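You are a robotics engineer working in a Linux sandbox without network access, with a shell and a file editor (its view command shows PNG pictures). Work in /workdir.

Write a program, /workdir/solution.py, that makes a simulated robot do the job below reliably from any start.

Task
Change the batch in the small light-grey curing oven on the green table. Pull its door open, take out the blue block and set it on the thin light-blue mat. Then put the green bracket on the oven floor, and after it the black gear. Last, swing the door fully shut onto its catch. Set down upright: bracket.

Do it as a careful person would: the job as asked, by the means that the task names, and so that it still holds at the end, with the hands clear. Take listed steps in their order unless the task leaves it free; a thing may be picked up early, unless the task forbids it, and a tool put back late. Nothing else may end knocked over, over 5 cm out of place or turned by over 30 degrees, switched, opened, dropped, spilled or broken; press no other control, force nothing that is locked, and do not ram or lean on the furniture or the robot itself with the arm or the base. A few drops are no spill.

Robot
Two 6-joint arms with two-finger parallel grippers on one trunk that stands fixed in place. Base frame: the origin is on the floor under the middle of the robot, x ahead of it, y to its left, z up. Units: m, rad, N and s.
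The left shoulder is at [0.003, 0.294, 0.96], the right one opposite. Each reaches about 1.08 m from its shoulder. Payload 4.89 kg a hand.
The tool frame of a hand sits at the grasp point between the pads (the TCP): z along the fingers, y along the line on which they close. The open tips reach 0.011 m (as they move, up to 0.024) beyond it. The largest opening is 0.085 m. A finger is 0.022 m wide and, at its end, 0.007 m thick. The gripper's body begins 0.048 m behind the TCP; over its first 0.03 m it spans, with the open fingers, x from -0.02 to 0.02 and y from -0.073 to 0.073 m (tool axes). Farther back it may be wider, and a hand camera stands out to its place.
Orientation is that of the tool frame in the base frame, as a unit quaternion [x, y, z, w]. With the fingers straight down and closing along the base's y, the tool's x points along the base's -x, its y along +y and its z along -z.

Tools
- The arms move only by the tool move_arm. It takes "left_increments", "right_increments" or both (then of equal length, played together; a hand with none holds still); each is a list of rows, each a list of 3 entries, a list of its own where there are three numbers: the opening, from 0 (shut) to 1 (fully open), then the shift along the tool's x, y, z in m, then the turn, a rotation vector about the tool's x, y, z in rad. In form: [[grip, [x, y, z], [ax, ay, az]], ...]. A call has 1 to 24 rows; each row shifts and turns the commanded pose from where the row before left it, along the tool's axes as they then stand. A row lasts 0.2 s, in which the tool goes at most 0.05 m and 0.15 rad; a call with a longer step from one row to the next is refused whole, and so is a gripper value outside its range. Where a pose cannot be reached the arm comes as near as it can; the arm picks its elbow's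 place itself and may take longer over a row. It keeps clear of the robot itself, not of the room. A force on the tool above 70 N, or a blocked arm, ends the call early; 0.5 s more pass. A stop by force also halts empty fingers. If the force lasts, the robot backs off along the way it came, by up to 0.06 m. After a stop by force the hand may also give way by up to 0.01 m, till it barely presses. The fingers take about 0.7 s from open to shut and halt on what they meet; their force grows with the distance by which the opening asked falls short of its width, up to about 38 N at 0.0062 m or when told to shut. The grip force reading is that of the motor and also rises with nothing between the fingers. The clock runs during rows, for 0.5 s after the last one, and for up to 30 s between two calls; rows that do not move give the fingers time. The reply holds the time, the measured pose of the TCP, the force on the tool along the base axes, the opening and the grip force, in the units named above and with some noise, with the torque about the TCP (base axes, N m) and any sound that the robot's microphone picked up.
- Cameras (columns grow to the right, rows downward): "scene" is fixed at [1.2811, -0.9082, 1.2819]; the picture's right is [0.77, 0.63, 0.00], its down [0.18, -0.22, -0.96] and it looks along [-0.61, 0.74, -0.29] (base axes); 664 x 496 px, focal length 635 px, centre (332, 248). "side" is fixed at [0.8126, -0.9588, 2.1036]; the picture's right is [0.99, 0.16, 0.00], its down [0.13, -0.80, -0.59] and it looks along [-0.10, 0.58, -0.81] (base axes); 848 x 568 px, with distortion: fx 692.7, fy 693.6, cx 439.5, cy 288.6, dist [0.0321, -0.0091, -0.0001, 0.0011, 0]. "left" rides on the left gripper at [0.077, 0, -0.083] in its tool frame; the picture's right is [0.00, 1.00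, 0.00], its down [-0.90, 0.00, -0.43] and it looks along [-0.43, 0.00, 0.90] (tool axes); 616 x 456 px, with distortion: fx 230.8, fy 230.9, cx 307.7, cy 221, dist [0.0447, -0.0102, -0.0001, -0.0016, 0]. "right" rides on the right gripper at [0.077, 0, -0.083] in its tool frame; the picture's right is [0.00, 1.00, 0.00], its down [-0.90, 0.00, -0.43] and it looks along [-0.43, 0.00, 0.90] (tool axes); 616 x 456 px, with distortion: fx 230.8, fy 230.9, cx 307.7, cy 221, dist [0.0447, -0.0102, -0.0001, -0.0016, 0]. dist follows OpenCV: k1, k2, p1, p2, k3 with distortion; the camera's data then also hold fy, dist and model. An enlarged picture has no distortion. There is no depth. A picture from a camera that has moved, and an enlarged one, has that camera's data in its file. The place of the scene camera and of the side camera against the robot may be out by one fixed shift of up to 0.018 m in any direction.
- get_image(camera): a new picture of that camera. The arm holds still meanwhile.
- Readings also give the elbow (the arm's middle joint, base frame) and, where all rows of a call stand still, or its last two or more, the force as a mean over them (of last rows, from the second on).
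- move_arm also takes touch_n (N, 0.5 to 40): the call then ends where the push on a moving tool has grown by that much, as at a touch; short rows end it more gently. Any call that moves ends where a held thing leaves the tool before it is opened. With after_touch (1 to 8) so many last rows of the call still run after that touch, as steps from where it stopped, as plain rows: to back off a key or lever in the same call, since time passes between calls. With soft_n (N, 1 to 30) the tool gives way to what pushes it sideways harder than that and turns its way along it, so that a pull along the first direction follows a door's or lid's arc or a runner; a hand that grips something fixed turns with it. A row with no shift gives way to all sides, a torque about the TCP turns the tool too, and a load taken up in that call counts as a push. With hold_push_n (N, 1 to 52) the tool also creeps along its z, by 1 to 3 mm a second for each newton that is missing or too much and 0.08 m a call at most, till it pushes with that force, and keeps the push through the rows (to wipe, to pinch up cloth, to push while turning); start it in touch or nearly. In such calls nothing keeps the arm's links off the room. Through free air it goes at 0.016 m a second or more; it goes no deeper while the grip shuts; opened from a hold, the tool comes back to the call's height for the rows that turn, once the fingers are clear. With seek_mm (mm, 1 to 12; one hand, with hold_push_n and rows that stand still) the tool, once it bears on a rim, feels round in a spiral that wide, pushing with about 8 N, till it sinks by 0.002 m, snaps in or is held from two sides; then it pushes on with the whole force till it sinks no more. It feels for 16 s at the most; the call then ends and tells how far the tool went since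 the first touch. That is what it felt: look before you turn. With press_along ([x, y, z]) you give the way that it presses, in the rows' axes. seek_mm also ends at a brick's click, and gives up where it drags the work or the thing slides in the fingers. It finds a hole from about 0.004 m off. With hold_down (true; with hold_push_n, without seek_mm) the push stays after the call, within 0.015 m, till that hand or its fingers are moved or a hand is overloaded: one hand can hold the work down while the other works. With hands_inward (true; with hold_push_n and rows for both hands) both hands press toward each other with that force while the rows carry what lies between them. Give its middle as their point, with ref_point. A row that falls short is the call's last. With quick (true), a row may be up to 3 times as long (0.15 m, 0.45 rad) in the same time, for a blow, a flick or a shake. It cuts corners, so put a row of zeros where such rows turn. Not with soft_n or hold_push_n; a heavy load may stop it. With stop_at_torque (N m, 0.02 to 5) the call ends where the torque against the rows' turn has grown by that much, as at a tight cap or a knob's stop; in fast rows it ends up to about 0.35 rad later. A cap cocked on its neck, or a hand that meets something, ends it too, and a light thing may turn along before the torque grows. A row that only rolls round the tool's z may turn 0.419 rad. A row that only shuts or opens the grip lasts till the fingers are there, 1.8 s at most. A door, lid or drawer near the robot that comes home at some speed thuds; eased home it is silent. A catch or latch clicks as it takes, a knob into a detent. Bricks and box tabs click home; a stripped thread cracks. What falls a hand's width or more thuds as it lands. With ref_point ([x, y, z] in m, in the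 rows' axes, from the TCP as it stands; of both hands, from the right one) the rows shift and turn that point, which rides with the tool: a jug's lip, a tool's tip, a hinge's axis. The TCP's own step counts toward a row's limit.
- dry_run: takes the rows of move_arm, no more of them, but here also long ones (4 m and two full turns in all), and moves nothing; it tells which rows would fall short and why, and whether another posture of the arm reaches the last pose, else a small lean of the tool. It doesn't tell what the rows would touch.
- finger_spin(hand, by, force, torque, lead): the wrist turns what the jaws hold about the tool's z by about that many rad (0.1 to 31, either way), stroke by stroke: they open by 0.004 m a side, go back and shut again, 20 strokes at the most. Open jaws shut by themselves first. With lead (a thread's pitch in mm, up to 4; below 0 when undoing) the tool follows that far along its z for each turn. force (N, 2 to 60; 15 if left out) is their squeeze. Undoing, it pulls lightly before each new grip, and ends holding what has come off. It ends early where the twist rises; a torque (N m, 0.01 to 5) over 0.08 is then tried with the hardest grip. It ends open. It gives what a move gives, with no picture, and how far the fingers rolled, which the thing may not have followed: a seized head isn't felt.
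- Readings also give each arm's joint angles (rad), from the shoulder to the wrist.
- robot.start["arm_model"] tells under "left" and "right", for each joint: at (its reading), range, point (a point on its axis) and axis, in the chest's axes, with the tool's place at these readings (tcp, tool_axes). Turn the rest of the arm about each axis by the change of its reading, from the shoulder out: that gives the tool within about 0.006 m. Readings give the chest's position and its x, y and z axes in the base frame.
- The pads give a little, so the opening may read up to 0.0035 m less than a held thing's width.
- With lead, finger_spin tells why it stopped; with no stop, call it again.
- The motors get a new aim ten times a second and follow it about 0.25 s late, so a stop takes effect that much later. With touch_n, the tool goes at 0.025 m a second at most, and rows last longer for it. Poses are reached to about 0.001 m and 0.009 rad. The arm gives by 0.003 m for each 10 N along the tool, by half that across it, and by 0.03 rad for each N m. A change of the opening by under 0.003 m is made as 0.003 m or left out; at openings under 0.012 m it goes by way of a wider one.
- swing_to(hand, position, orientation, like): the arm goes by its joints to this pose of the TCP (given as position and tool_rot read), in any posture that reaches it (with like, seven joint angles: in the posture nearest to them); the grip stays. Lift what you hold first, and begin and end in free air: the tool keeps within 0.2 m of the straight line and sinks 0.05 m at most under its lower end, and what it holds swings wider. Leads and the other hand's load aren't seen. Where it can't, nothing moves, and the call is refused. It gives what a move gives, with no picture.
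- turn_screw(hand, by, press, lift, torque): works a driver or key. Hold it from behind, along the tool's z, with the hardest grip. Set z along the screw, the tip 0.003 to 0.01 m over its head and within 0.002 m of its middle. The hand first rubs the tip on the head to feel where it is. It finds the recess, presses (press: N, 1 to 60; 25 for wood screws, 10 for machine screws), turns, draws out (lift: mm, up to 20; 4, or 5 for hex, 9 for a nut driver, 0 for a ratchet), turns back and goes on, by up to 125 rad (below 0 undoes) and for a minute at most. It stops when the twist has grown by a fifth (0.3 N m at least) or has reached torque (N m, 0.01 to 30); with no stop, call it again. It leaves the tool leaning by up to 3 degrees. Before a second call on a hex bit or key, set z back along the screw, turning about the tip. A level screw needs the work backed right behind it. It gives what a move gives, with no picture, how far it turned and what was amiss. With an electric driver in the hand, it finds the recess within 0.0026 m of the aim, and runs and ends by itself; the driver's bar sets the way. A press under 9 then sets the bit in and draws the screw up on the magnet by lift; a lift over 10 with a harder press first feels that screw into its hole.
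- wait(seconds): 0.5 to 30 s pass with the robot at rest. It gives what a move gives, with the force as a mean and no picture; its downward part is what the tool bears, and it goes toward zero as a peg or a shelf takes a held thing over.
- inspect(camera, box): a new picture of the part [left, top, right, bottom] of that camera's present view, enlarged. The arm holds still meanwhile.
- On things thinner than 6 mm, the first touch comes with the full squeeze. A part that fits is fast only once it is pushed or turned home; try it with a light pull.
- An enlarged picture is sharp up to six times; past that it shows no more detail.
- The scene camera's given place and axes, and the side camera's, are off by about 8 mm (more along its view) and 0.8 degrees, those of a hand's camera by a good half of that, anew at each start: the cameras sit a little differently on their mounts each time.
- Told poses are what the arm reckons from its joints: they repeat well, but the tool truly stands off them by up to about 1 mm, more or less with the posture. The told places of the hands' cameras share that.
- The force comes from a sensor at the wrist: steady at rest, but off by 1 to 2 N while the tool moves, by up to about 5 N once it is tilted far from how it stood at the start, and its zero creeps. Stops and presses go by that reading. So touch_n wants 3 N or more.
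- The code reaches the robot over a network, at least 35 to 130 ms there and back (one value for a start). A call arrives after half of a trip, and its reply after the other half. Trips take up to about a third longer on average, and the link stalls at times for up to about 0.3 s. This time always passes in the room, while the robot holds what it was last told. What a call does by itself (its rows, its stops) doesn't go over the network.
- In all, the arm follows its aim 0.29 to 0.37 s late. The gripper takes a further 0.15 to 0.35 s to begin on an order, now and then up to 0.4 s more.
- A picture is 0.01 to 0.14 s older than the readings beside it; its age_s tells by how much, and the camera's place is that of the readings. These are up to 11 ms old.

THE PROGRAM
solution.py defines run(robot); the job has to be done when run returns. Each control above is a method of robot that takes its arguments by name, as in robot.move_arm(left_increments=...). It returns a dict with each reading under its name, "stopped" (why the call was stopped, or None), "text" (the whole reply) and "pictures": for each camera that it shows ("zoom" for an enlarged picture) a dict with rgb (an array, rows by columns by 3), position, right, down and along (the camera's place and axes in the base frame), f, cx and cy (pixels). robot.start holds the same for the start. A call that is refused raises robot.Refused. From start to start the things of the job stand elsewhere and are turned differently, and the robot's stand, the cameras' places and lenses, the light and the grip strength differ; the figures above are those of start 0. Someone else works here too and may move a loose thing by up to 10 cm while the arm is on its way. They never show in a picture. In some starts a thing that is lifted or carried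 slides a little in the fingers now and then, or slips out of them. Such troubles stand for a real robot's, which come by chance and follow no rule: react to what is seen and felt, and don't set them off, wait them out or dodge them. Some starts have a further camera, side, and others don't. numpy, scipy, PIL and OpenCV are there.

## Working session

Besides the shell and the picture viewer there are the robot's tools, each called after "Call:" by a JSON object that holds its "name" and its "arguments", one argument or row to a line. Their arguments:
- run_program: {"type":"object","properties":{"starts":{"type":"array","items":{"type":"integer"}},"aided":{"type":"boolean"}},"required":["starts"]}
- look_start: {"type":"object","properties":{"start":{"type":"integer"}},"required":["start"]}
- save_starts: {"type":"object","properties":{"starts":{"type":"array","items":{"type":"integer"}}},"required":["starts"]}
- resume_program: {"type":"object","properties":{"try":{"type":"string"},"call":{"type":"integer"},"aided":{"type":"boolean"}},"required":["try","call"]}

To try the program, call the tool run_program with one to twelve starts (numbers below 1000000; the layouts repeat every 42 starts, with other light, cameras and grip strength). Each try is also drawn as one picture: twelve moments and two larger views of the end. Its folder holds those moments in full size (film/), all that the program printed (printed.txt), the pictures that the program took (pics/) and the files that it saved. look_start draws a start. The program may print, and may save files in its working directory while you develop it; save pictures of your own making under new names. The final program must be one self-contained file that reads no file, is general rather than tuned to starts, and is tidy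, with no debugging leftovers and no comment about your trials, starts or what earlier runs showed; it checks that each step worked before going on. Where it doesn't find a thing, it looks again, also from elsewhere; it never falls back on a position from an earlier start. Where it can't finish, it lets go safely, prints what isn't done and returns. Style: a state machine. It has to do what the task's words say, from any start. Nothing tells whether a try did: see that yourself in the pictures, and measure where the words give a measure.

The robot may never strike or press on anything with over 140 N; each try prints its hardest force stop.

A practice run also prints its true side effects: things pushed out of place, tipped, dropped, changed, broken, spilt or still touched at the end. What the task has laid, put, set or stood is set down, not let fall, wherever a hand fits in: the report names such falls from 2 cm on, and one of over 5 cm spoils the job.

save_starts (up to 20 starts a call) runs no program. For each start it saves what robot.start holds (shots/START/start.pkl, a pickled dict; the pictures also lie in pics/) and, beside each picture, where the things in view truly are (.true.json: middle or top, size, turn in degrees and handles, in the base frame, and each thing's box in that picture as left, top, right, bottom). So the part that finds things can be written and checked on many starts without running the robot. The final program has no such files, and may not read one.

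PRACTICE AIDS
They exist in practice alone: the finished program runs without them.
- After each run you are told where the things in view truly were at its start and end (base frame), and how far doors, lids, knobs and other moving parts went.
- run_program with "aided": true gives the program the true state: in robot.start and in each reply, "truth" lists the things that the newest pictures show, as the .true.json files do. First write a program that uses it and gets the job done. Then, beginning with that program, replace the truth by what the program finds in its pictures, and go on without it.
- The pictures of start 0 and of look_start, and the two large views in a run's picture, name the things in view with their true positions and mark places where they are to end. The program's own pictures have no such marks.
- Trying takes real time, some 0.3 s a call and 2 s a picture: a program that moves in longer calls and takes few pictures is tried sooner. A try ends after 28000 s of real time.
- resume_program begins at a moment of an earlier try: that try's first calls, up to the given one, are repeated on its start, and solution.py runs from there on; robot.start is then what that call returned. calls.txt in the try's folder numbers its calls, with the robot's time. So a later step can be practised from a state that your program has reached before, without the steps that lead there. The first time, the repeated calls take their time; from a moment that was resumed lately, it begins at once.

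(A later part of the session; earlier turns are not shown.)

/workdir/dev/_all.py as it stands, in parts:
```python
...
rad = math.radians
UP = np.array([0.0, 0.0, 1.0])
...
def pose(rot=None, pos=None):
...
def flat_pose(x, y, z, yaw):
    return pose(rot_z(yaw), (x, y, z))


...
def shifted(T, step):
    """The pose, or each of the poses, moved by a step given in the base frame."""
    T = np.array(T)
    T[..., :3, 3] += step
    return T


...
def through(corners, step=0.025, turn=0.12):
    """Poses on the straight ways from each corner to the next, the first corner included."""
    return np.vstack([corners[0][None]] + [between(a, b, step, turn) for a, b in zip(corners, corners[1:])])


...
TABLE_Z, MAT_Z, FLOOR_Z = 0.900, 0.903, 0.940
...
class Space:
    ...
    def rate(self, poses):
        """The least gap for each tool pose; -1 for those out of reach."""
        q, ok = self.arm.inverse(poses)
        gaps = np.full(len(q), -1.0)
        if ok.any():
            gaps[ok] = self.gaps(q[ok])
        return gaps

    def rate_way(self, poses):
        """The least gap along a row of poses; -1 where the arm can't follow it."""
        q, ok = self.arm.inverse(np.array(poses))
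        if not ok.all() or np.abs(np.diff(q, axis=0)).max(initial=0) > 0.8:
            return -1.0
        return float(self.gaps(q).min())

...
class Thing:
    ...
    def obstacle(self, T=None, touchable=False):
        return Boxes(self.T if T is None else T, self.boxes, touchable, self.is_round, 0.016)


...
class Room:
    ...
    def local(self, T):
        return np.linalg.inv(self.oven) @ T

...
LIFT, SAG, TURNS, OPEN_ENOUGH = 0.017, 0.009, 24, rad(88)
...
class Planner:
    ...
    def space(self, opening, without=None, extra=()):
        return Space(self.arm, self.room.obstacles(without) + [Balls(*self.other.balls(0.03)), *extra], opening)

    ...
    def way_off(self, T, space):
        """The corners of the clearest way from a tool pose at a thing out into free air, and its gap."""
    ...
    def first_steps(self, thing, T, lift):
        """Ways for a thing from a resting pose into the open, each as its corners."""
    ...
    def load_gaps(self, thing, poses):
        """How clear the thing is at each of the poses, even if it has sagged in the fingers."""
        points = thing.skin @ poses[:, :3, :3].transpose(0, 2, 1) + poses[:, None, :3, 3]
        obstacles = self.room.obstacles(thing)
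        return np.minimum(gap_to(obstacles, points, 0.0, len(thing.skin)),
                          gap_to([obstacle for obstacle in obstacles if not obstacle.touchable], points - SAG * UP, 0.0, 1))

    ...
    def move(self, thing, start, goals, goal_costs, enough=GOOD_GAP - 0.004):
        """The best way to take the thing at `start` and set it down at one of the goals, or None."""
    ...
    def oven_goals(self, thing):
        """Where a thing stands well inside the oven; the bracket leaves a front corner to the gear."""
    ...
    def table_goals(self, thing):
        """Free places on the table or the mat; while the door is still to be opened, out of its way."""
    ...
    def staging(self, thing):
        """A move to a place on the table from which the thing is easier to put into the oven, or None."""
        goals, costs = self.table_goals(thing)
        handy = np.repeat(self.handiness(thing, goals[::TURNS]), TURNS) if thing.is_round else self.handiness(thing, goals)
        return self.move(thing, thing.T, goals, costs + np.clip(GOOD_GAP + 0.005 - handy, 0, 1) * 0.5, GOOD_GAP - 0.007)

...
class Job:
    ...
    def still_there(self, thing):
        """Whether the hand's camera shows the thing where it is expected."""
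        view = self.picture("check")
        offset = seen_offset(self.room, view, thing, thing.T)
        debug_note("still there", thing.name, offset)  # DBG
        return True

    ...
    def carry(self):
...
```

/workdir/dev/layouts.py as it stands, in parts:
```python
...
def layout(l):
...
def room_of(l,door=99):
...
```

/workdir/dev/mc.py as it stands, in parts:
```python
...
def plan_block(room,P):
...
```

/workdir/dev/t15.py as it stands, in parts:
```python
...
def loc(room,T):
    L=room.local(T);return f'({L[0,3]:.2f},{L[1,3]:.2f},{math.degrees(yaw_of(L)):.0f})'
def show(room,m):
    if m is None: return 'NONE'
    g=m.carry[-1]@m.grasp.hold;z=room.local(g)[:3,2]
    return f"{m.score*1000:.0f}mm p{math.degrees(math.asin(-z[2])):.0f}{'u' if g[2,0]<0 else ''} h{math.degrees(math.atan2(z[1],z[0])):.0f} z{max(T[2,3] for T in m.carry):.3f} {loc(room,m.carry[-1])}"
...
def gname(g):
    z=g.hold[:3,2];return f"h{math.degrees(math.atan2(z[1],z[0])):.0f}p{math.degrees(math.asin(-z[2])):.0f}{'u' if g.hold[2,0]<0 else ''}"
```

```bash
cd /workdir && grep -h -B1 "still there" runs/016*/moves.txt runs/017*/moves.txt | grep -v "^--" | paste - - | sed 's/{.*}//' | sed 's/  truth check//' | cut -c1-150 | awk '{printf "%s\n",$0}' | sed 's/still there//; s/array//; s/\([0-9]\.[0-9][0-9]\)[0-9]*/\1/g' | head -120
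```

```text
 err [-3.6  3.4  0. ] -2deg h=0.02 	 block (([1., 0.]), 0.98, 0.99)
 err [-1.5  4.1  0. ] -0deg h=0.02 	 block (([-1.,  0.]), 0.98, 0.98)
 err [-2.3  2.3  0. ] -2deg h=0.02 	 block (([-0.5,  0. ]), 0.98, 0.98)
 err [-2.3  2.3  0. ] -2deg h=0.02 	 block (([-3. ,  0.5]), 0.31, 0.35)
 err [0.8 0.6 0. ] -1deg h=0.02 	 block (([ 0. , -0.5]), 0.89, 0.89)
 err [0.4 0.6 0. ] -1deg h=0.02 	 block (([0., 1.]), 0.81, 0.81)
 err [0.4 0.6 0. ] -1deg h=0.02 	 block (([0., 1.]), 0.94, 0.94)
 err [-0.9 -0.6  0. ] -0deg h=0.06 	 bracket (([-1.,  0.]), 0.90, 0.92)
 err [-0.9 -0.6  0. ] -0deg h=0.06 	 bracket (([-0.5,  0. ]), 0.87, 0.87)
 err [0.8 0.3 0. ] 0deg h=0.04 	 gear (([0., 1.]), 0.91, 0.91)
 err [0.8 0.3 0. ] 0deg h=0.04 	 gear (([0. , 2.5]), 0.95, 0.99)
 err [ 6.4 -1.7  0. ] -4deg h=0.02 	 block (([-1.5,  0.5]), 0.88, 0.89)
 err [-5.5  1.5  0. ] 0deg h=0.02 	 block (([-1.5, -0.5]), 0.98, 0.99)
 err [-5.5  1.5  0. ] 0deg h=0.02 	 block (([-1., -2.]), 0.85, 0.89)
 err [-2.5  0.5  0. ] -1deg h=0.06 	 bracket (([-0.5,  0. ]), 0.93, 0.92)
 err [-2.5  0.5  0. ] -1deg h=0.06 	 bracket (([-0.5, -0.5]), 0.91, 0.91)
 err [-0.1 -0.   0. ] -0deg h=0.04 	 gear (([-0.5,  0. ]), 0.90, 0.90)
 err [-0.1 -0.   0. ] -0deg h=0.04 	 gear (([ 0.5, -1.5]), 0.91, 0.94)
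 err [-0.8  3.5  0. ] 1deg h=0.02 	 block (([0., 0.]), 0.93, 0.93)
 err [-0.6  1.6  0. ] 0deg h=0.02 	 block (([1., 0.]), 0.96, 0.97)
 err [-0.6  1.6  0. ] 0deg h=0.02 	 block (([1., 0.]), 0.94, 0.96)
 err [-0.4  2.3  0. ] 1deg h=0.06 	 bracket (([0.5, 0. ]), 0.96, 0.97)
 err [-0.4  2.3  0. ] 1deg h=0.06 	 bracket (([0., 1.]), 0.93, 0.99)
 err [-2.   1.2  0. ] 0deg h=0.04 	 gear (([ 0. , -3.5]), 0.91, 0.95)
 err [-2.   1.2  0. ] 0deg h=0.04 	 gear (([-1., -2.]), 0.78, 0.81)
 err [1.1 0.2 0. ] 0deg h=0.02 	 block (([0.5, 1. ]), 0.96, 0.97)
 err [-1.2  0.3  0. ] -0deg h=0.02 	 block (([0. , 0.5]), 0.97, 0.97)
 err [-1.2  0.3  0. ] -0deg h=0.02 	 block (([0., 2.]), 0.98, 0.98)
 err [-0.4  0.2  0. ] 0deg h=0.06 	 bracket (([-1.,  0.]), 0.93, 0.93)
 err [-0.4  0.2  0. ] 0deg h=0.06 	 bracket (([-1. , -1.5]), 0.85, 0.89)
 err [-0.5  0.5  0. ] 2deg h=0.02 	 block (([-0.5,  0. ]), 0.96, 0.97)
 err [ 0.6 -0.8  0. ] -0deg h=0.02 	 block (([0., 1.]), 0.99, 0.99)
 err [ 0.6 -0.8  0. ] -0deg h=0.02 	 block (([0. , 0.5]), 0.95, 0.96)
 err [ 0.6 -1.4  0. ] 0deg h=0.06 	 bracket (([-0.5,  1. ]), 0.95, 0.98)
 err [ 0.6 -1.4  0. ] 0deg h=0.06 	 bracket (([-0.5,  1. ]), 0.98, 0.98)
 err [ 2.2 -2.1  0. ] 0deg h=0.04 	 gear (([1.5, 2.5]), 0.89, 0.91)
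 err [ 2.2 -2.1  0. ] 0deg h=0.04 	 gear (([2., 4.]), 0.90, 0.95)
 err [-2.2 -4.2  0. ] 6deg h=0.02 	 block (([ 0. , -0.5]), 0.98, 0.98)
 err [-4.3  1.   0. ] -1deg h=0.02 	 block (([1.5, 0. ]), 0.92, 0.92)
 err [-2.   0.8  0. ] -0deg h=0.02 	 block (([0.5, 0.5]), 0.97, 0.97)
 err [1.5 0.8 0. ] -2deg h=0.02 	 block (([-0.5,  0.5]), 0.99, 0.99)
 err [-2.1 -0.   0. ] 0deg h=0.02 	 block (([-1.5,  0. ]), 0.97, 0.99)
 err [-2.1 -0.   0. ] 0deg h=0.02 	 block (([-1.5,  0.5]), 0.94, 0.97)
 err [ 2.3 -0.6  0. ] 0deg h=0.06 	 bracket (([0.5, 0.5]), 0.95, 0.95)
 err [ 2.3 -0.6  0. ] 0deg h=0.06 	 bracket (([-0.5,  1. ]), 0.93, 0.99)
 err [3.1 0.3 0. ] -0deg h=0.04 	 gear (([0., 1.]), 0.90, 0.91)
 err [3.1 0.3 0. ] -0deg h=0.04 	 gear (([ 0. , -0.5]), 0.93, 0.93)
 err [3.8 2.5 0. ] 0deg h=0.02 	 block (([-0.5,  2. ]), 0.93, 0.99)
 err [0. 0. 0.] 0deg h=0.02 	 block (([-3. , -1.5]), 0.95, 0.98)
 err [-3.5 -2.6  0. ] -3deg h=0.02 	 block (([ 1. , -0.5]), 0.93, 0.94)
 err [0. 0. 0.] 0deg h=0.02 	 block (([1., 0.]), 0.96, 0.96)
 err [0. 0. 0.] 0deg h=0.02 	 block (([-1.5, -1.5]), 0.95, 0.99)
 err [0. 0. 0.] 0deg h=0.02 	 block (([-0.5, -1.5]), 0.92, 0.94)
 err [1.  0.1 0. ] -0deg h=0.06 	 bracket (([-0.5,  1. ]), 0.81, 0.86)
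 err [1.  0.1 0. ] -0deg h=0.06 	 bracket (([-2.5,  0.5]), 0.88, 0.93)
 err [ 0.3 -0.3  0. ] 0deg h=0.04 	 gear (([-1.,  0.]), 0.88, 0.89)
 err [ 0.3 -0.3  0. ] 0deg h=0.04 	 gear (([-1., -2.]), 0.74, 0.77)
 err [1.  1.6 0. ] -1deg h=0.02 	 block (([0.5, 0. ]), 0.99, 0.99)
 err [-1.2  1.2  0. ] -2deg h=0.02 	 block (([0., 1.]), 0.98, 0.99)
 err [-1.2  1.   0. ] 1deg h=0.02 	 block (([-0.5,  2.5]), 0.99, 0.99)
 err [-1.2  1.   0. ] 1deg h=0.02 	 block (([-1. ,  2.5]), 0.92, 0.96)
 err [ 0.9 -1.2  0. ] -0deg h=0.06 	 bracket (([ 0. , -0.5]), 0.94, 0.95)
 err [ 0.9 -1.2  0. ] -0deg h=0.06 	 bracket (([-0.5,  1. ]), 0.94, 0.97)
 err [0.3 2.4 0. ] 0deg h=0.04 	 gear (([ 0.5, -3.5]), 0.89, 0.96)
 err [0.3 2.4 0. ] 0deg h=0.04 	 gear (([ 0.5, -2.5]), 0.84, 0.90)
 err [4.7 1.4 0. ] 0deg h=0.02 	 block (([ 2., -1.]), 0.97, 1.0)
 err [4.7 1.4 0. ] 0deg h=0.02 	 block (([3., 2.]), 0.95, 0.99)
 err [2.5 0.9 0. ] -1deg h=0.06 	 bracket (([-1. , -0.5]), 0.95, 0.98)
 err [2.5 0.9 0. ] -1deg h=0.06 	 bracket (([-1.5,  0. ]), 0.96, 0.98)
 err [-1.8  1.2  0. ] 0deg h=0.04 	 gear (([ 0.5, -1.5]), 0.92, 0.92)
 err [-1.8  1.2  0. ] 0deg h=0.04 	 gear (([ 0.5, -2.5]), 0.81, 0.87)
 err [-4.4 -2.2  0. ] -3deg h=0.02 	 block (([3. , 0.5]), 0.91, 0.92)
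 err [-0.3  0.1  0. ] -1deg h=0.02 	 block (([-0.5,  0. ]), 0.99, 0.99)
 err [-0.3  0.1  0. ] -1deg h=0.02 	 block (([ 0., -2.]), 0.96, 0.97)
 err [-1.   1.5  0. ] 2deg h=0.06 	 bracket (([-0.5, -0.5]), 0.93, 0.94)
 err [-1.   1.5  0. ] 2deg h=0.06 	 bracket (([-1., -2.]), 0.93, 0.93)
 err [-0.4  3.2  0. ] 0deg h=0.04 	 gear (([-0.5,  0.5]), 0.79, 0.81)
 err [-0.4  3.2  0. ] 0deg h=0.04 	 gear (([-1.5,  1.5]), 0.96, 0.98)
 err [-1.7  1.   0. ] 0deg h=0.04 	 gear (([-1.,  0.]), 0.9, 0.90)
 err [-1.7  1.   0. ] 0deg h=0.04 	 gear (([-0.5,  1. ]), 0.85, 0.87)
 err [2.6 0.3 0. ] -1deg h=0.02 	 block (([-1., -1.]), 0.98, 0.98)
 err [-2.  -0.8  0. ] -2deg h=0.02 	 block (([-0.5,  0. ]), 0.98, 0.98)
 err [-2.  -0.8  0. ] -2deg h=0.02 	 block (([-1.5, -2.5]), 0.99, 0.94)
 err [-0.4 -0.9  0. ] 0deg h=0.06 	 bracket (([0., 0.]), 0.95, 0.95)
 err [-0.4 -0.9  0. ] 0deg h=0.06 	 bracket (([0. , 0.5]), 0.97, 0.99)
 err [-15.5  -8.9   0. ] -0deg h=0.04 	 gear (([-10.,  13.]), 0.48, 0.80)
 err [-15.5  -8.9   0. ] -0deg h=0.04 	 gear (([-9.5,  3.5]), 0.45, 0.57)
```

```bash
cd /workdir/dev && cat t24.py t15.py fake.py | head -90; python3 -c "
from layouts import *
for l in (7,):
    room,P=room_of(l,103)
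    print(layout(l)); print(room.oven.round(3)); print(P.hand.side, room.local(pose(None,P.arm.base))[:3,3], room.local(pose(None,P.other.arm.base))[:3,3],P.arm.low,P.arm.high,P.other.arm.low,P.other.arm.high)
"
```

```text
from mc import *
for l,x,y,a in ((0,.85,-.16,-90),(15,.6,-.17,-140),(38,.73,-.23,-155),(7,.36,-.28,-115)):
    room,P=room_of(l,103);th=room.bracket;th.T=room.oven@flat_pose(x,y,TABLE_Z,rad(a));room.block.T=room.mat@flat_pose(0.03,0,0,0)
    print(l,P.hand.side,apply(np.linalg.inv(room.oven),P.arm.base).round(2),loc(room,room.gear.T),loc(room,room.mat))
    for PP in (P,Planner(room,P.other,P.hand)):
      R=[]
      for g in th.grasps:
        sp=Space(PP.arm,room.obstacles(th)+[th.obstacle(None,True)],g.opening);R.append((sp.rate((th.T@g.hold)[None])[0],gname(g),why(sp,th.T@g.hold)))
      seen=set();print('  ',PP.hand.side,' '.join([f'{b}={c}' for a,b,c in sorted(R,reverse=True) if b not in seen and not seen.add(b)][:(14 if l==7 and PP is P else 4)]))
goals,costs=P.table_goals(th);h=P.handiness(th,goals)
print(sorted({loc(room,g)[:11] for g in goals[h>0.02]}))
room,P=room_of(38,103);print(apply(np.linalg.inv(room.oven),P.arm.base).round(2),apply(np.linalg.inv(room.oven),P.other.arm.base).round(2))
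from t13 import *
from fake import *
def prepare(d):
    V,T,Sv,room=load(d)
    _,h,o=setup(run_start(d)%42)
    Sv=Sv+[v for v in V if v.tag=='close']
    room.mat=find_mat(room,Sv)
    for th in(room.bracket,room.gear): th.T=find_thing(room,Sv,th,False)[0]
    room.clutter=find_clutter(room,Sv)
    h.arm.spare(room.table_top(),h.joints()[0])
    put(o,Planner(room,o,h).parking())
    room.door=rad(103);room.block.T=tpose(T[TN['block']])
    return room,Planner(room,h,o)
def loc(room,T):
    L=room.local(T);return f'({L[0,3]:.2f},{L[1,3]:.2f},{math.degrees(yaw_of(L)):.0f})'
def show(room,m):
    if m is None: return 'NONE'
    g=m.carry[-1]@m.grasp.hold;z=room.local(g)[:3,2]
    return f"{m.score*1000:.0f}mm p{math.degrees(math.asin(-z[2])):.0f}{'u' if g[2,0]<0 else ''} h{math.degrees(math.atan2(z[1],z[0])):.0f} z{max(T[2,3] for T in m.carry):.3f} {loc(room,m.carry[-1])}"
def play(room,P,o):
    t=time.time();b=room.block;o+=' '+loc(room,b.T)
    for k in range(6):
        m=P.move(b,b.T,*P.mat_goals())
        if m and m.score>0.009: break
        sh=P.arrangement()
        if not sh: o+=' stuck';break
        b.T=sh.end;o+=f" {'D' if sh.presses else 'T'}{sh.score*1000:.0f}{loc(room,b.T)}"
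    o+=f' => {show(room,m)} {time.time()-t:.0f}s'
    b.T=m.carry[-1] if m else None
    for th in(room.bracket,room.gear):
        t=time.time();m=P.move(th,th.T,*P.oven_goals(th));o+=f' | {th.name[:2]} {show(room,m)} {time.time()-t:.0f}s'
        if m is None or m.score<.008:
            m2=P.move(th,th.T,*P.table_goals(th));o+=f' stage {show(room,m2)}'
            if m2: th.T=m2.carry[-1];m=P.move(th,th.T,*P.oven_goals(th));o+=f' then {show(room,m)}'
        if m: th.T=m.carry[-1]
    print(o,flush=True)
if __name__=='__main__':
  ims=[]
  for d in (sys.argv[1:] or RUNS()):
    room,P=prepare(d)
    ims.append(cv2.resize(cv2.applyColorMap(np.clip(room.clutter.heights.T[::-1]*1700,0,255).astype(np.uint8),cv2.COLORMAP_TURBO),(330,240),interpolation=0))
    play(room,P,d[9:])
  mont(ims,'m1.png',4,330,RUNS())
def why(space,T):
    q,ok=space.arm.inverse(T)
    if not ok[0]: return 'IK'+''.join(f' q{i}={q[0,i]:.2f}' for i in range(6) if not space.arm.low[i]<=q[0,i]<=space.arm.high[i])
    parts=space.arm.balls(q,space.tool)[1:];best=(9,'')
    names=['walls','floor','body','clutter','door']
    for k,ob in enumerate(space.obstacles):
        for nm,(m,r) in zip(('upper','fore','wrist','tool'),parts):
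            g=ob.distance(m)[0]-r
            if ob.touchable: g=np.r_[g[:-space.tips]+ob.leeway,g[-space.tips:]*5] if nm=='tool' else g+ob.leeway
            i=int(g.argmin())
            if g[i]<best[0]: best=(g[i],f"{names[k] if k<5 else 'other' if isinstance(ob,Balls) else 'self' if ob.touchable else 'thing'}/{nm}"+(str((apply(np.linalg.inv(T),m[0,i])*1000).round().astype(int).tolist()).replace(' ','') if nm=='tool' else ''))
    g=space.gaps(q)[0]
    return f'{g*1000:.0f}:'+(best[1] if best[0]<g+1e-4 else 'own')
def gname(g):
    z=g.hold[:3,2];return f"h{math.degrees(math.atan2(z[1],z[0])):.0f}p{math.degrees(math.asin(-z[2])):.0f}{'u' if g.hold[2,0]<0 else ''}"
from lib import *
class Refused(Exception): pass
def setup(s,clutter=True):
    st=start(s);O=oven_true(s)
    class R: pass
    r=R();r.start=st
    hands=[Hand(r,k) for k in('left','right')]
    room=Room(O)
    h,o=sorted(hands,key=lambda h:np.linalg.norm(h.arm.base-apply(O,(0.16,-0.65,0.96))))
    return room,h,o
def put(h,q):
    h.reading=dict(h.reading);h.reading[h.side+'_joint angles']=np.insert(q,2,0);h.aim=h.arm.forward(q)
{'powder-coated block': (0.191, 0.185, -25, [0.09, 0.05, 0.025], [0.94, 0.965]), 'repair mat': (0.089, -0.181, -180, [0.25, 0.4, 0.003], [0.9, 0.903]), 'freshly painted bracket': (0.359, -0.28, -115, [0.1, 0.05, 0.06], [0.9, 0.96]), 'greasy gear': (0.264, -0.131, -114, [0.059, 0.059, 0.04], [0.9, 0.94]), 'strap buckle': (0.074, -0.249, -172, [0.126, 0.023, 0.013], [0.903, 0.916])}
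[[-0.707  0.707  0.     0.487]
 [-0.707 -0.707  0.    -0.744]
 [ 0.     0.     1.     0.   ]
 [ 0.     0.     0.     1.   ]]
right [ 0.072832   -0.53117861  0.96      ] [-0.5211377  -1.12514831  0.96      ] [-1.46 -1.55  0.2  -1.08  0.25 -3.02] [2.9  1.85 2.75 4.68 2.8  3.02] [-2.9  -1.55  0.2  -1.08  0.25 -3.02] [2.9  1.85 2.75 4.68 2.8  3.02]
```

Call:
{"name": "look_start", "arguments": {
  "start": 7
}}

```text
clock: 0.0
left_position: [0.3873, -0.0081, 1.2466]
left_tool_rot: [0.0, 1.0, 0.0, -0.001]
left_ft_force: [0.0, 0.0, 0.0]
left_wrist_torque: [0.0, 0.0, 0.0]
left_grip_width: 0.0852
left_grasp_force: 0.0
left_joint angles: [0.667, 0.106, 0.0, 1.19, 1.295, 1.571, 0.667]
left_elbow: [0.0909, 0.3869, 1.383]
right_position: [0.3261, -0.4559, 1.1818]
right_tool_rot: [-0.001, 1.0, 0.0, 0.0]
right_ft_force: [0.0, 0.0, 0.0]
right_wrist_torque: [0.0, 0.0, 0.0]
right_grip_width: 0.0852
right_grasp_force: 0.0
right_joint angles: [-0.658, -0.607, 0.0, 1.88, 1.272, 1.571, -0.658]
right_elbow: [-0.1279, -0.266, 1.3089]
chest position: [-0.0001, 0.0001, 0.96]
chest axes: [[1.0, 0.0004, 0.0], [-0.0004, 1.0, 0.0], [0.0, 0.0, 1.0]]
pictures: runs/018_start7/pics/000_scene.png, runs/018_start7/pics/000_right.png, runs/018_start7/pics/000_left.png, runs/018_start7/pics/000_side.png
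```

View /workdir/runs/018_start7/pics/000_side.png

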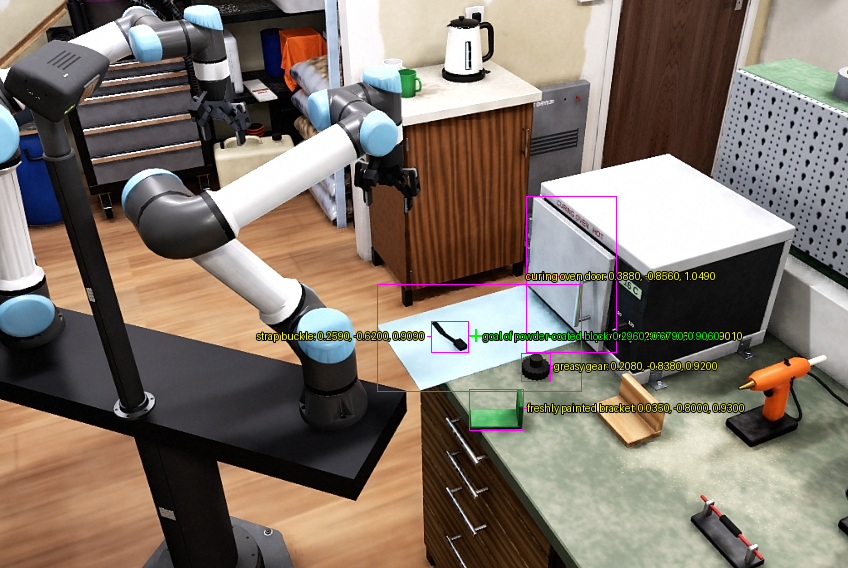

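```bash
cd /workdir/dev && time python3 t24.py; ls ../runs/018_start7/pics
```

```text
0 right [ 0.06 -0.77  0.96] (0.43,-0.14,6) (0.16,-0.22,-83)
   right h90p39u=-8:clutter/tool[0,20,-1] h90p39=-8:clutter/tool[0,-20,-1] h90p33u=-10:clutter/tool[0,20,-1] h90p33=-10:clutter/tool[0,-20,-1]
   left h90p80u=IK q2=0.00 h90p80=IK q2=0.00 h90p70u=IK q2=0.00 h90p70=IK q2=0.00
15 right [ 0.01 -0.77  0.96] (0.70,-0.20,-161) (0.16,-0.18,103)
   right h-90p60u=28:self/tool[0,-22,-27] h-90p60=28:self/tool[0,22,-27] h-90p52=25:self/tool[0,22,-27] h-90p45=24:self/tool[0,22,-27]
   left h90p80u=IK q2=0.00 h90p80=IK q2=0.00 h90p70u=IK q2=0.00 h90p70=IK q2=0.00
38 left [ 0.05 -0.86  0.96] (0.68,-0.14,9) (0.22,-0.17,-72)
   left h90p80u=IK q2=0.00 h90p80=IK q2=0.00 h90p70u=IK q2=0.00 h90p70=IK q2=0.00
   right h-90p80u=30:self/tool[0,22,-27] h-90p80=30:self/tool[0,-22,-27] h90p80u=30:self/tool[0,-22,-27] h90p80=30:self/tool[0,22,-27]
7 right [ 0.07 -0.53  0.96] (0.26,-0.13,-114) (0.09,-0.18,-180)
   right h90p33=23:self/tool[0,-22,-27] h90p39=23:self/tool[0,22,-27] h90p28=17:own h90p39u=12:thing/tool[80,0,-90] h90p24=8:own h90p33u=1:thing/tool[80,0,-90] h90p28u=-5:thing/tool[80,0,-90] h90p24u=-10:floor/tool[80,0,-90] h90p80u=IK q0=-1.85 h90p80=IK q0=-1.85 h90p70u=IK q0=-1.76 h90p70=IK q0=-1.76 h90p60u=IK q0=-1.65 h90p60=IK q0=-1.65
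   left h90p80u=IK q2=0.00 h90p80=IK q2=0.00 h90p70u=IK q2=0.00 h90p70=IK q2=0.00
['(0.14,-0.13']
[ 0.05 -0.86  0.96] [ 0.89 -0.86  0.96]
000_left.json
000_left.png
000_right.json
000_right.png
000_scene.json
000_scene.png
000_side.json
000_side.png
real	0m2.322s
user	0m2.331s
sys	0m0.107s
```

```bash
cd /workdir/dev && cat > t26.py <<'E'
from mc import *
room,P=room_of(7,0);th=room.gear;blk=room.block.T;room.block.T=None
t=time.time();m=P.staging(th);print('gear stage',show(room,m),time.time()-t)
m2=P.move(th,th.T,*P.table_goals(th));print('gear table',show(room,m2))
th.T=(m or m2).carry[-1];room.door=rad(103);room.block.T=blk
m,o=plan_block(room,P);print(o)
th=room.bracket
goals,costs=P.oven_goals(th)
for g in th.grasps:
    around=P.space(g.opening,th,[th.obstacle(None,True)]);pick=th.T@g.hold
    r=around.rate(pick[None])[0]
    if r<0.004 or g.opening<0.03: continue
    wi,gi=P.way_off(pick,around)
    gg=P.space(g.opening,th).rate(goals@g.hold)
    outs=[P.way_off(goals[j]@g.hold,P.space(g.opening,th,[th.obstacle(goals[j],True)]))[1] for j in np.argsort(costs-gg)[:40]]
    hold=P.space(g.width,th)
    ins=[max(hold.rate_way(through(c)@g.hold) for c in P.first_steps(th,goals[j],LIFT)) for j in np.argsort(costs-gg)[:40]]
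    print(gname(g),round(r,3),'in',round(gi,3),'goals',(gg>.01).sum(),'outs',np.round(outs[:8],3),(np.array(outs)>.01).sum(),'ins',np.round(ins[:8],3),(np.array(ins)>.01).sum())
E
python3 t26.py
```

```text
gear stage NONE 0.5525789260864258
gear table 20mm p60u h-0 z0.917 (0.34,-0.13,-135)
(0.19,0.18,-25) D11(0.19,0.07,-25) T20(0.22,0.10,-55) T20(0.23,0.11,-65) D20(0.13,0.07,-65) => 15mm p60u h75 z0.949 (0.09,-0.16,-105)
h90p24 0.007 in 0.007 goals 39 outs [-1. -1. -1. -1. -1. -1. -1. -1.] 0 ins [-1. -1. -1. -1. -1. -1. -1. -1.] 0
h90p28 0.016 in 0.016 goals 75 outs [-1. -1. -1. -1. -1. -1. -1. -1.] 0 ins [-1. -1. -1. -1. -1. -1. -1. -1.] 1
h90p33 0.017 in 0.017 goals 79 outs [-1. -1. -1. -1. -1. -1. -1. -1.] 0 ins [ 0.029 -1.     0.017 -1.     0.011 -1.    -1.    -1.   ] 9
h90p39 0.016 in 0.016 goals 61 outs [-1. -1. -1. -1. -1. -1. -1. -1.] 1 ins [-1.    -1.    -1.     0.019 -1.    -1.     0.012  0.02 ] 8
h90p39u 0.009 in 0.009 goals 67 outs [-1. -1. -1. -1. -1. -1. -1. -1.] 5 ins [-1.    -1.     0.04   0.039 -0.006 -1.    -1.    -1.   ] 3
h90p24 0.007 in 0.007 goals 52 outs [-1. -1. -1. -1. -1. -1. -1. -1.] 0 ins [-1. -1. -1. -1. -1. -1. -1. -1.] 0
h90p28 0.017 in 0.017 goals 73 outs [-1. -1. -1. -1. -1. -1. -1. -1.] 0 ins [-1. -1. -1. -1. -1. -1. -1. -1.] 4
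h90p33 0.023 in 0.023 goals 76 outs [-1.    -1.    -1.    -1.    -1.    -1.    -0.023 -1.   ] 0 ins [-1.    -1.    -1.     0.014 -1.    -1.     0.014 -1.   ] 5
h90p33u 0.01 in 0.01 goals 86 outs [-1. -1. -1. -1. -1. -1. -1. -1.] 4 ins [-1. -1. -1. -1. -1. -1. -1. -1.] 6
h90p39 0.023 in 0.023 goals 55 outs [-1. -1. -1. -1. -1. -1. -1. -1.] 2 ins [-1.    -1.    -0.004 -0.008  0.004  0.01  -1.    -1.   ] 6
h90p39u 0.023 in 0.023 goals 61 outs [-1. -1. -1. -1. -1. -1. -1. -1.] 5 ins [-1.    -1.     0.039 -1.    -1.    -1.    -1.    -0.004] 7
```

```bash
cd /workdir/dev && cat > t27.py <<'E'
from mc import *
room,P=room_of(7,103);room.gear.T=room.oven@flat_pose(.45,-.1,TABLE_Z,0);room.block.T=room.oven@flat_pose(.09,-.16,MAT_Z,rad(-105))
th=room.bracket
goals,costs=P.oven_goals(th)
for g in th.grasps:
    around=P.space(g.opening,th,[th.obstacle(None,True)]);pick=th.T@g.hold
    r=around.rate(pick[None])[0]
    if r<0.004 or g.opening>0.03: continue
    sp=P.space(g.opening,th)
    gg=sp.rate(goals@g.hold);R=[]
    for j in np.flatnonzero(gg>.008):
        T=shifted(goals[j],LIFT*UP);depth=room.local(T)[1,3]+.055
        ds=np.arange(-.9,.5,.15)
        sc=[min(sp.rate_way(through([T,shifted(T,depth*room.oven[:3,:3]@(d,-1,0))])@g.hold),P.load_gaps(th,through([T,shifted(T,depth*room.oven[:3,:3]@(d,-1,0))])).min()) for d in ds]
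        z=room.local(goals[j]@g.hold)[:3,2]
        R.append((round(max(sc),3),round(float(ds[np.argmax(sc)]),2),loc(room,goals[j]),round(math.degrees(math.atan2(z[1],z[0]))),round(costs[j],3)))
    print(gname(g),round(r,3),*sorted(R,reverse=True)[:5],sep='\n   ')
E
python3 t27.py | sed 's/np.float64//g'; cat ../runs/012_start7/moves.txt | tail -8 | cut -c1-250; cat ../runs/013_start7/moves.txt | tail -12 | cut -c1-250
```

```text
h90p24
   0.008
   (-0.022, -0.75, '(0.13,0.14,45)', 135, (0.003))
   (-0.023, -0.6, '(0.11,0.15,45)', 135, (0.001))
   (-0.024, -0.75, '(0.11,0.11,45)', 135, (0.0))
   (-0.026, -0.6, '(0.11,0.18,45)', 135, (0.002))
   (-0.026, -0.75, '(0.13,0.16,45)', 135, (0.001))
h90p28
   0.014
   (0.033, -0.45, '(0.21,0.07,-0)', 90, (0.023))
   (0.031, -0.45, '(0.21,0.09,-0)', 90, (0.023))
   (0.03, -0.3, '(0.18,0.07,-0)', 90, (0.038))
   (0.029, -0.3, '(0.21,0.18,-0)', 90, (0.002))
   (0.029, -0.3, '(0.21,0.16,-0)', 90, (0.001))
h90p33
   0.012
   (0.029, -0.15, '(0.18,0.16,-0)', 90, (0.002))
   (0.029, -0.15, '(0.18,0.14,-0)', 90, (0.017))
   (0.029, -0.15, '(0.18,0.11,-0)', 90, (0.032))
   (0.029, -0.3, '(0.21,0.16,-0)', 90, (0.001))
   (0.029, -0.3, '(0.21,0.14,-0)', 90, (0.01))
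h90p39
   0.011
   (0.025, -0.15, '(0.18,0.11,-0)', 90, (0.032))
   (0.025, -0.3, '(0.21,0.11,-0)', 90, (0.02))
   (0.025, -0.3, '(0.18,0.09,-0)', 90, (0.038))
   (0.025, -0.3, '(0.18,0.07,-0)', 90, (0.038))
   (0.025, -0.3, '(0.16,0.09,15)', 105, (0.04))
h90p39u
   0.009
   (0.04, -0.15, '(0.18,0.09,-0)', 90, (0.038))
   (0.04, -0.15, '(0.18,0.07,-0)', 90, (0.038))
   ((0.04), -0.3, '(0.21,0.09,-0)', 90, (0.023))
   ((0.04), -0.3, '(0.21,0.07,-0)', 90, (0.023))
   (0.035, -0.15, '(0.21,0.09,-15)', 75, (0.024))
h90p24
   0.008
   (-0.013, -0.9, '(0.21,0.07,-0)', 90, (0.023))
   (-0.015, -0.75, '(0.21,0.11,-0)', 90, (0.02))
   (-0.016, -0.9, '(0.21,0.09,-0)', 90, (0.023))
   (-0.018, -0.45, '(0.18,0.19,-0)', 90, (0.003))
   (-0.022, -0.6, '(0.11,0.15,45)', 135, (0.001))
h90p28
   0.017
   (0.019, -0.15, '(0.16,0.09,-0)', 90, (0.044))
   (0.019, -0.15, '(0.16,0.07,-0)', 90, (0.044))
   (0.019, -0.3, '(0.21,0.20,-0)', 90, (0.003))
   (0.019, -0.3, '(0.21,0.18,-0)', 90, (0.002))
   (0.019, -0.3, '(0.18,0.14,-0)', 90, (0.017))
h90p33
   0.019
   (0.014, -0.15, '(0.18,0.16,-0)', 90, (0.002))
   (0.014, -0.15, '(0.16,0.11,-0)', 90, (0.035))
   (0.014, -0.15, '(0.16,0.09,-0)', 90, (0.044))
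   (0.014, -0.15, '(0.16,0.07,-0)', 90, (0.044))
   (0.014, -0.3, '(0.21,0.16,-0)', 90, (0.001))
h90p33u
   0.01
   ((0.04), -0.45, '(0.21,0.07,-0)', 90, (0.023))
   (0.037, -0.3, '(0.18,0.07,-0)', 90, (0.038))
   (0.035, -0.15, '(0.21,0.11,-15)', 75, (0.015))
   ((0.035), -0.15, '(0.21,0.09,-15)', 75, (0.024))
   (0.033, -0.15, '(0.18,0.14,-0)', 90, (0.017))
h90p39
   0.019
   (0.01, -0.15, '(0.16,0.14,-0)', 90, (0.019))
   (0.01, -0.15, '(0.16,0.11,-0)', 90, (0.035))
   (0.01, -0.15, '(0.16,0.09,-0)', 90, (0.044))
   (0.01, -0.15, '(0.13,0.14,15)', 105, (0.007))
   (0.01, -0.15, '(0.13,0.11,15)', 105, (0.023))
h90p39u
   0.019
   ((0.043), -0.15, '(0.18,0.07,-0)', 90, (0.038))
   ((0.04), -0.45, '(0.21,0.07,-0)', 90, (0.023))
   (0.039, -0.15, '(0.18,0.09,-0)', 90, (0.038))
   (0.039, -0.3, '(0.21,0.09,-0)', 90, (0.023))
   (0.027, 0.0, '(0.18,0.09,-15)', 75, (0.038))
first oven error [4. 7.] -0.13
  [2] t=4.2 l n=5  off=0.4mm/0.003 F=[-0.2 -0.4  0.8] w=0.0852 gf=0.1  
  [3] t=7.3 r n=11  off=28.8mm/0.129 F=[ 1.5  0.7 -1.2] w=0.0852 gf=0.1 stopped in row 11 (right hand): the arm was blocked (upper arm on something outside); the commanded pose is no ['the right upper arm leant on something, up to 75 N', 'hardest pre
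  [2] t=8.4 r n=1  off=1.3mm/0.005 F=[ 1.3  1.  -1.5] w=0.0852 gf=0.0  ['the right upper arm leant on something, up to 35 N', 'hardest press of base, trunk or arm so far: 73 N']
  [3] t=9.3 r n=1  off=1.1mm/0.000 F=[ 2.4  0.4 -2.1] w=0.0852 gf=0.0  ['the right upper arm leant on something, up to 13 N', 'hardest press of base, trunk or arm so far: 73 N']
  [6] t=11.3 r n=1  off=1.0mm/0.004 F=[ 1.6  0.6 -1.7] w=0.0852 gf=0.1  ['the right upper arm leant on something, up to 24 N', 'hardest press of base, trunk or arm so far: 73 N']
  [9] t=13.4 r n=1  off=1.1mm/0.003 F=[ 1.4  0.7 -1.8] w=0.0852 gf=0.1  ['the right upper arm leant on something, up to 38 N', 'hardest press of base, trunk or arm so far: 73 N']
  [12] t=15.6 r n=1  off=4.6mm/0.009 F=[ 2.1  1.  -1.7] w=0.0852 gf=0.1 stopped in row 1 (right hand): the arm was blocked (upper arm on something outside); the commanded pose is now ['the right upper arm leant on something, up to 41 N', 'hardest pre
```

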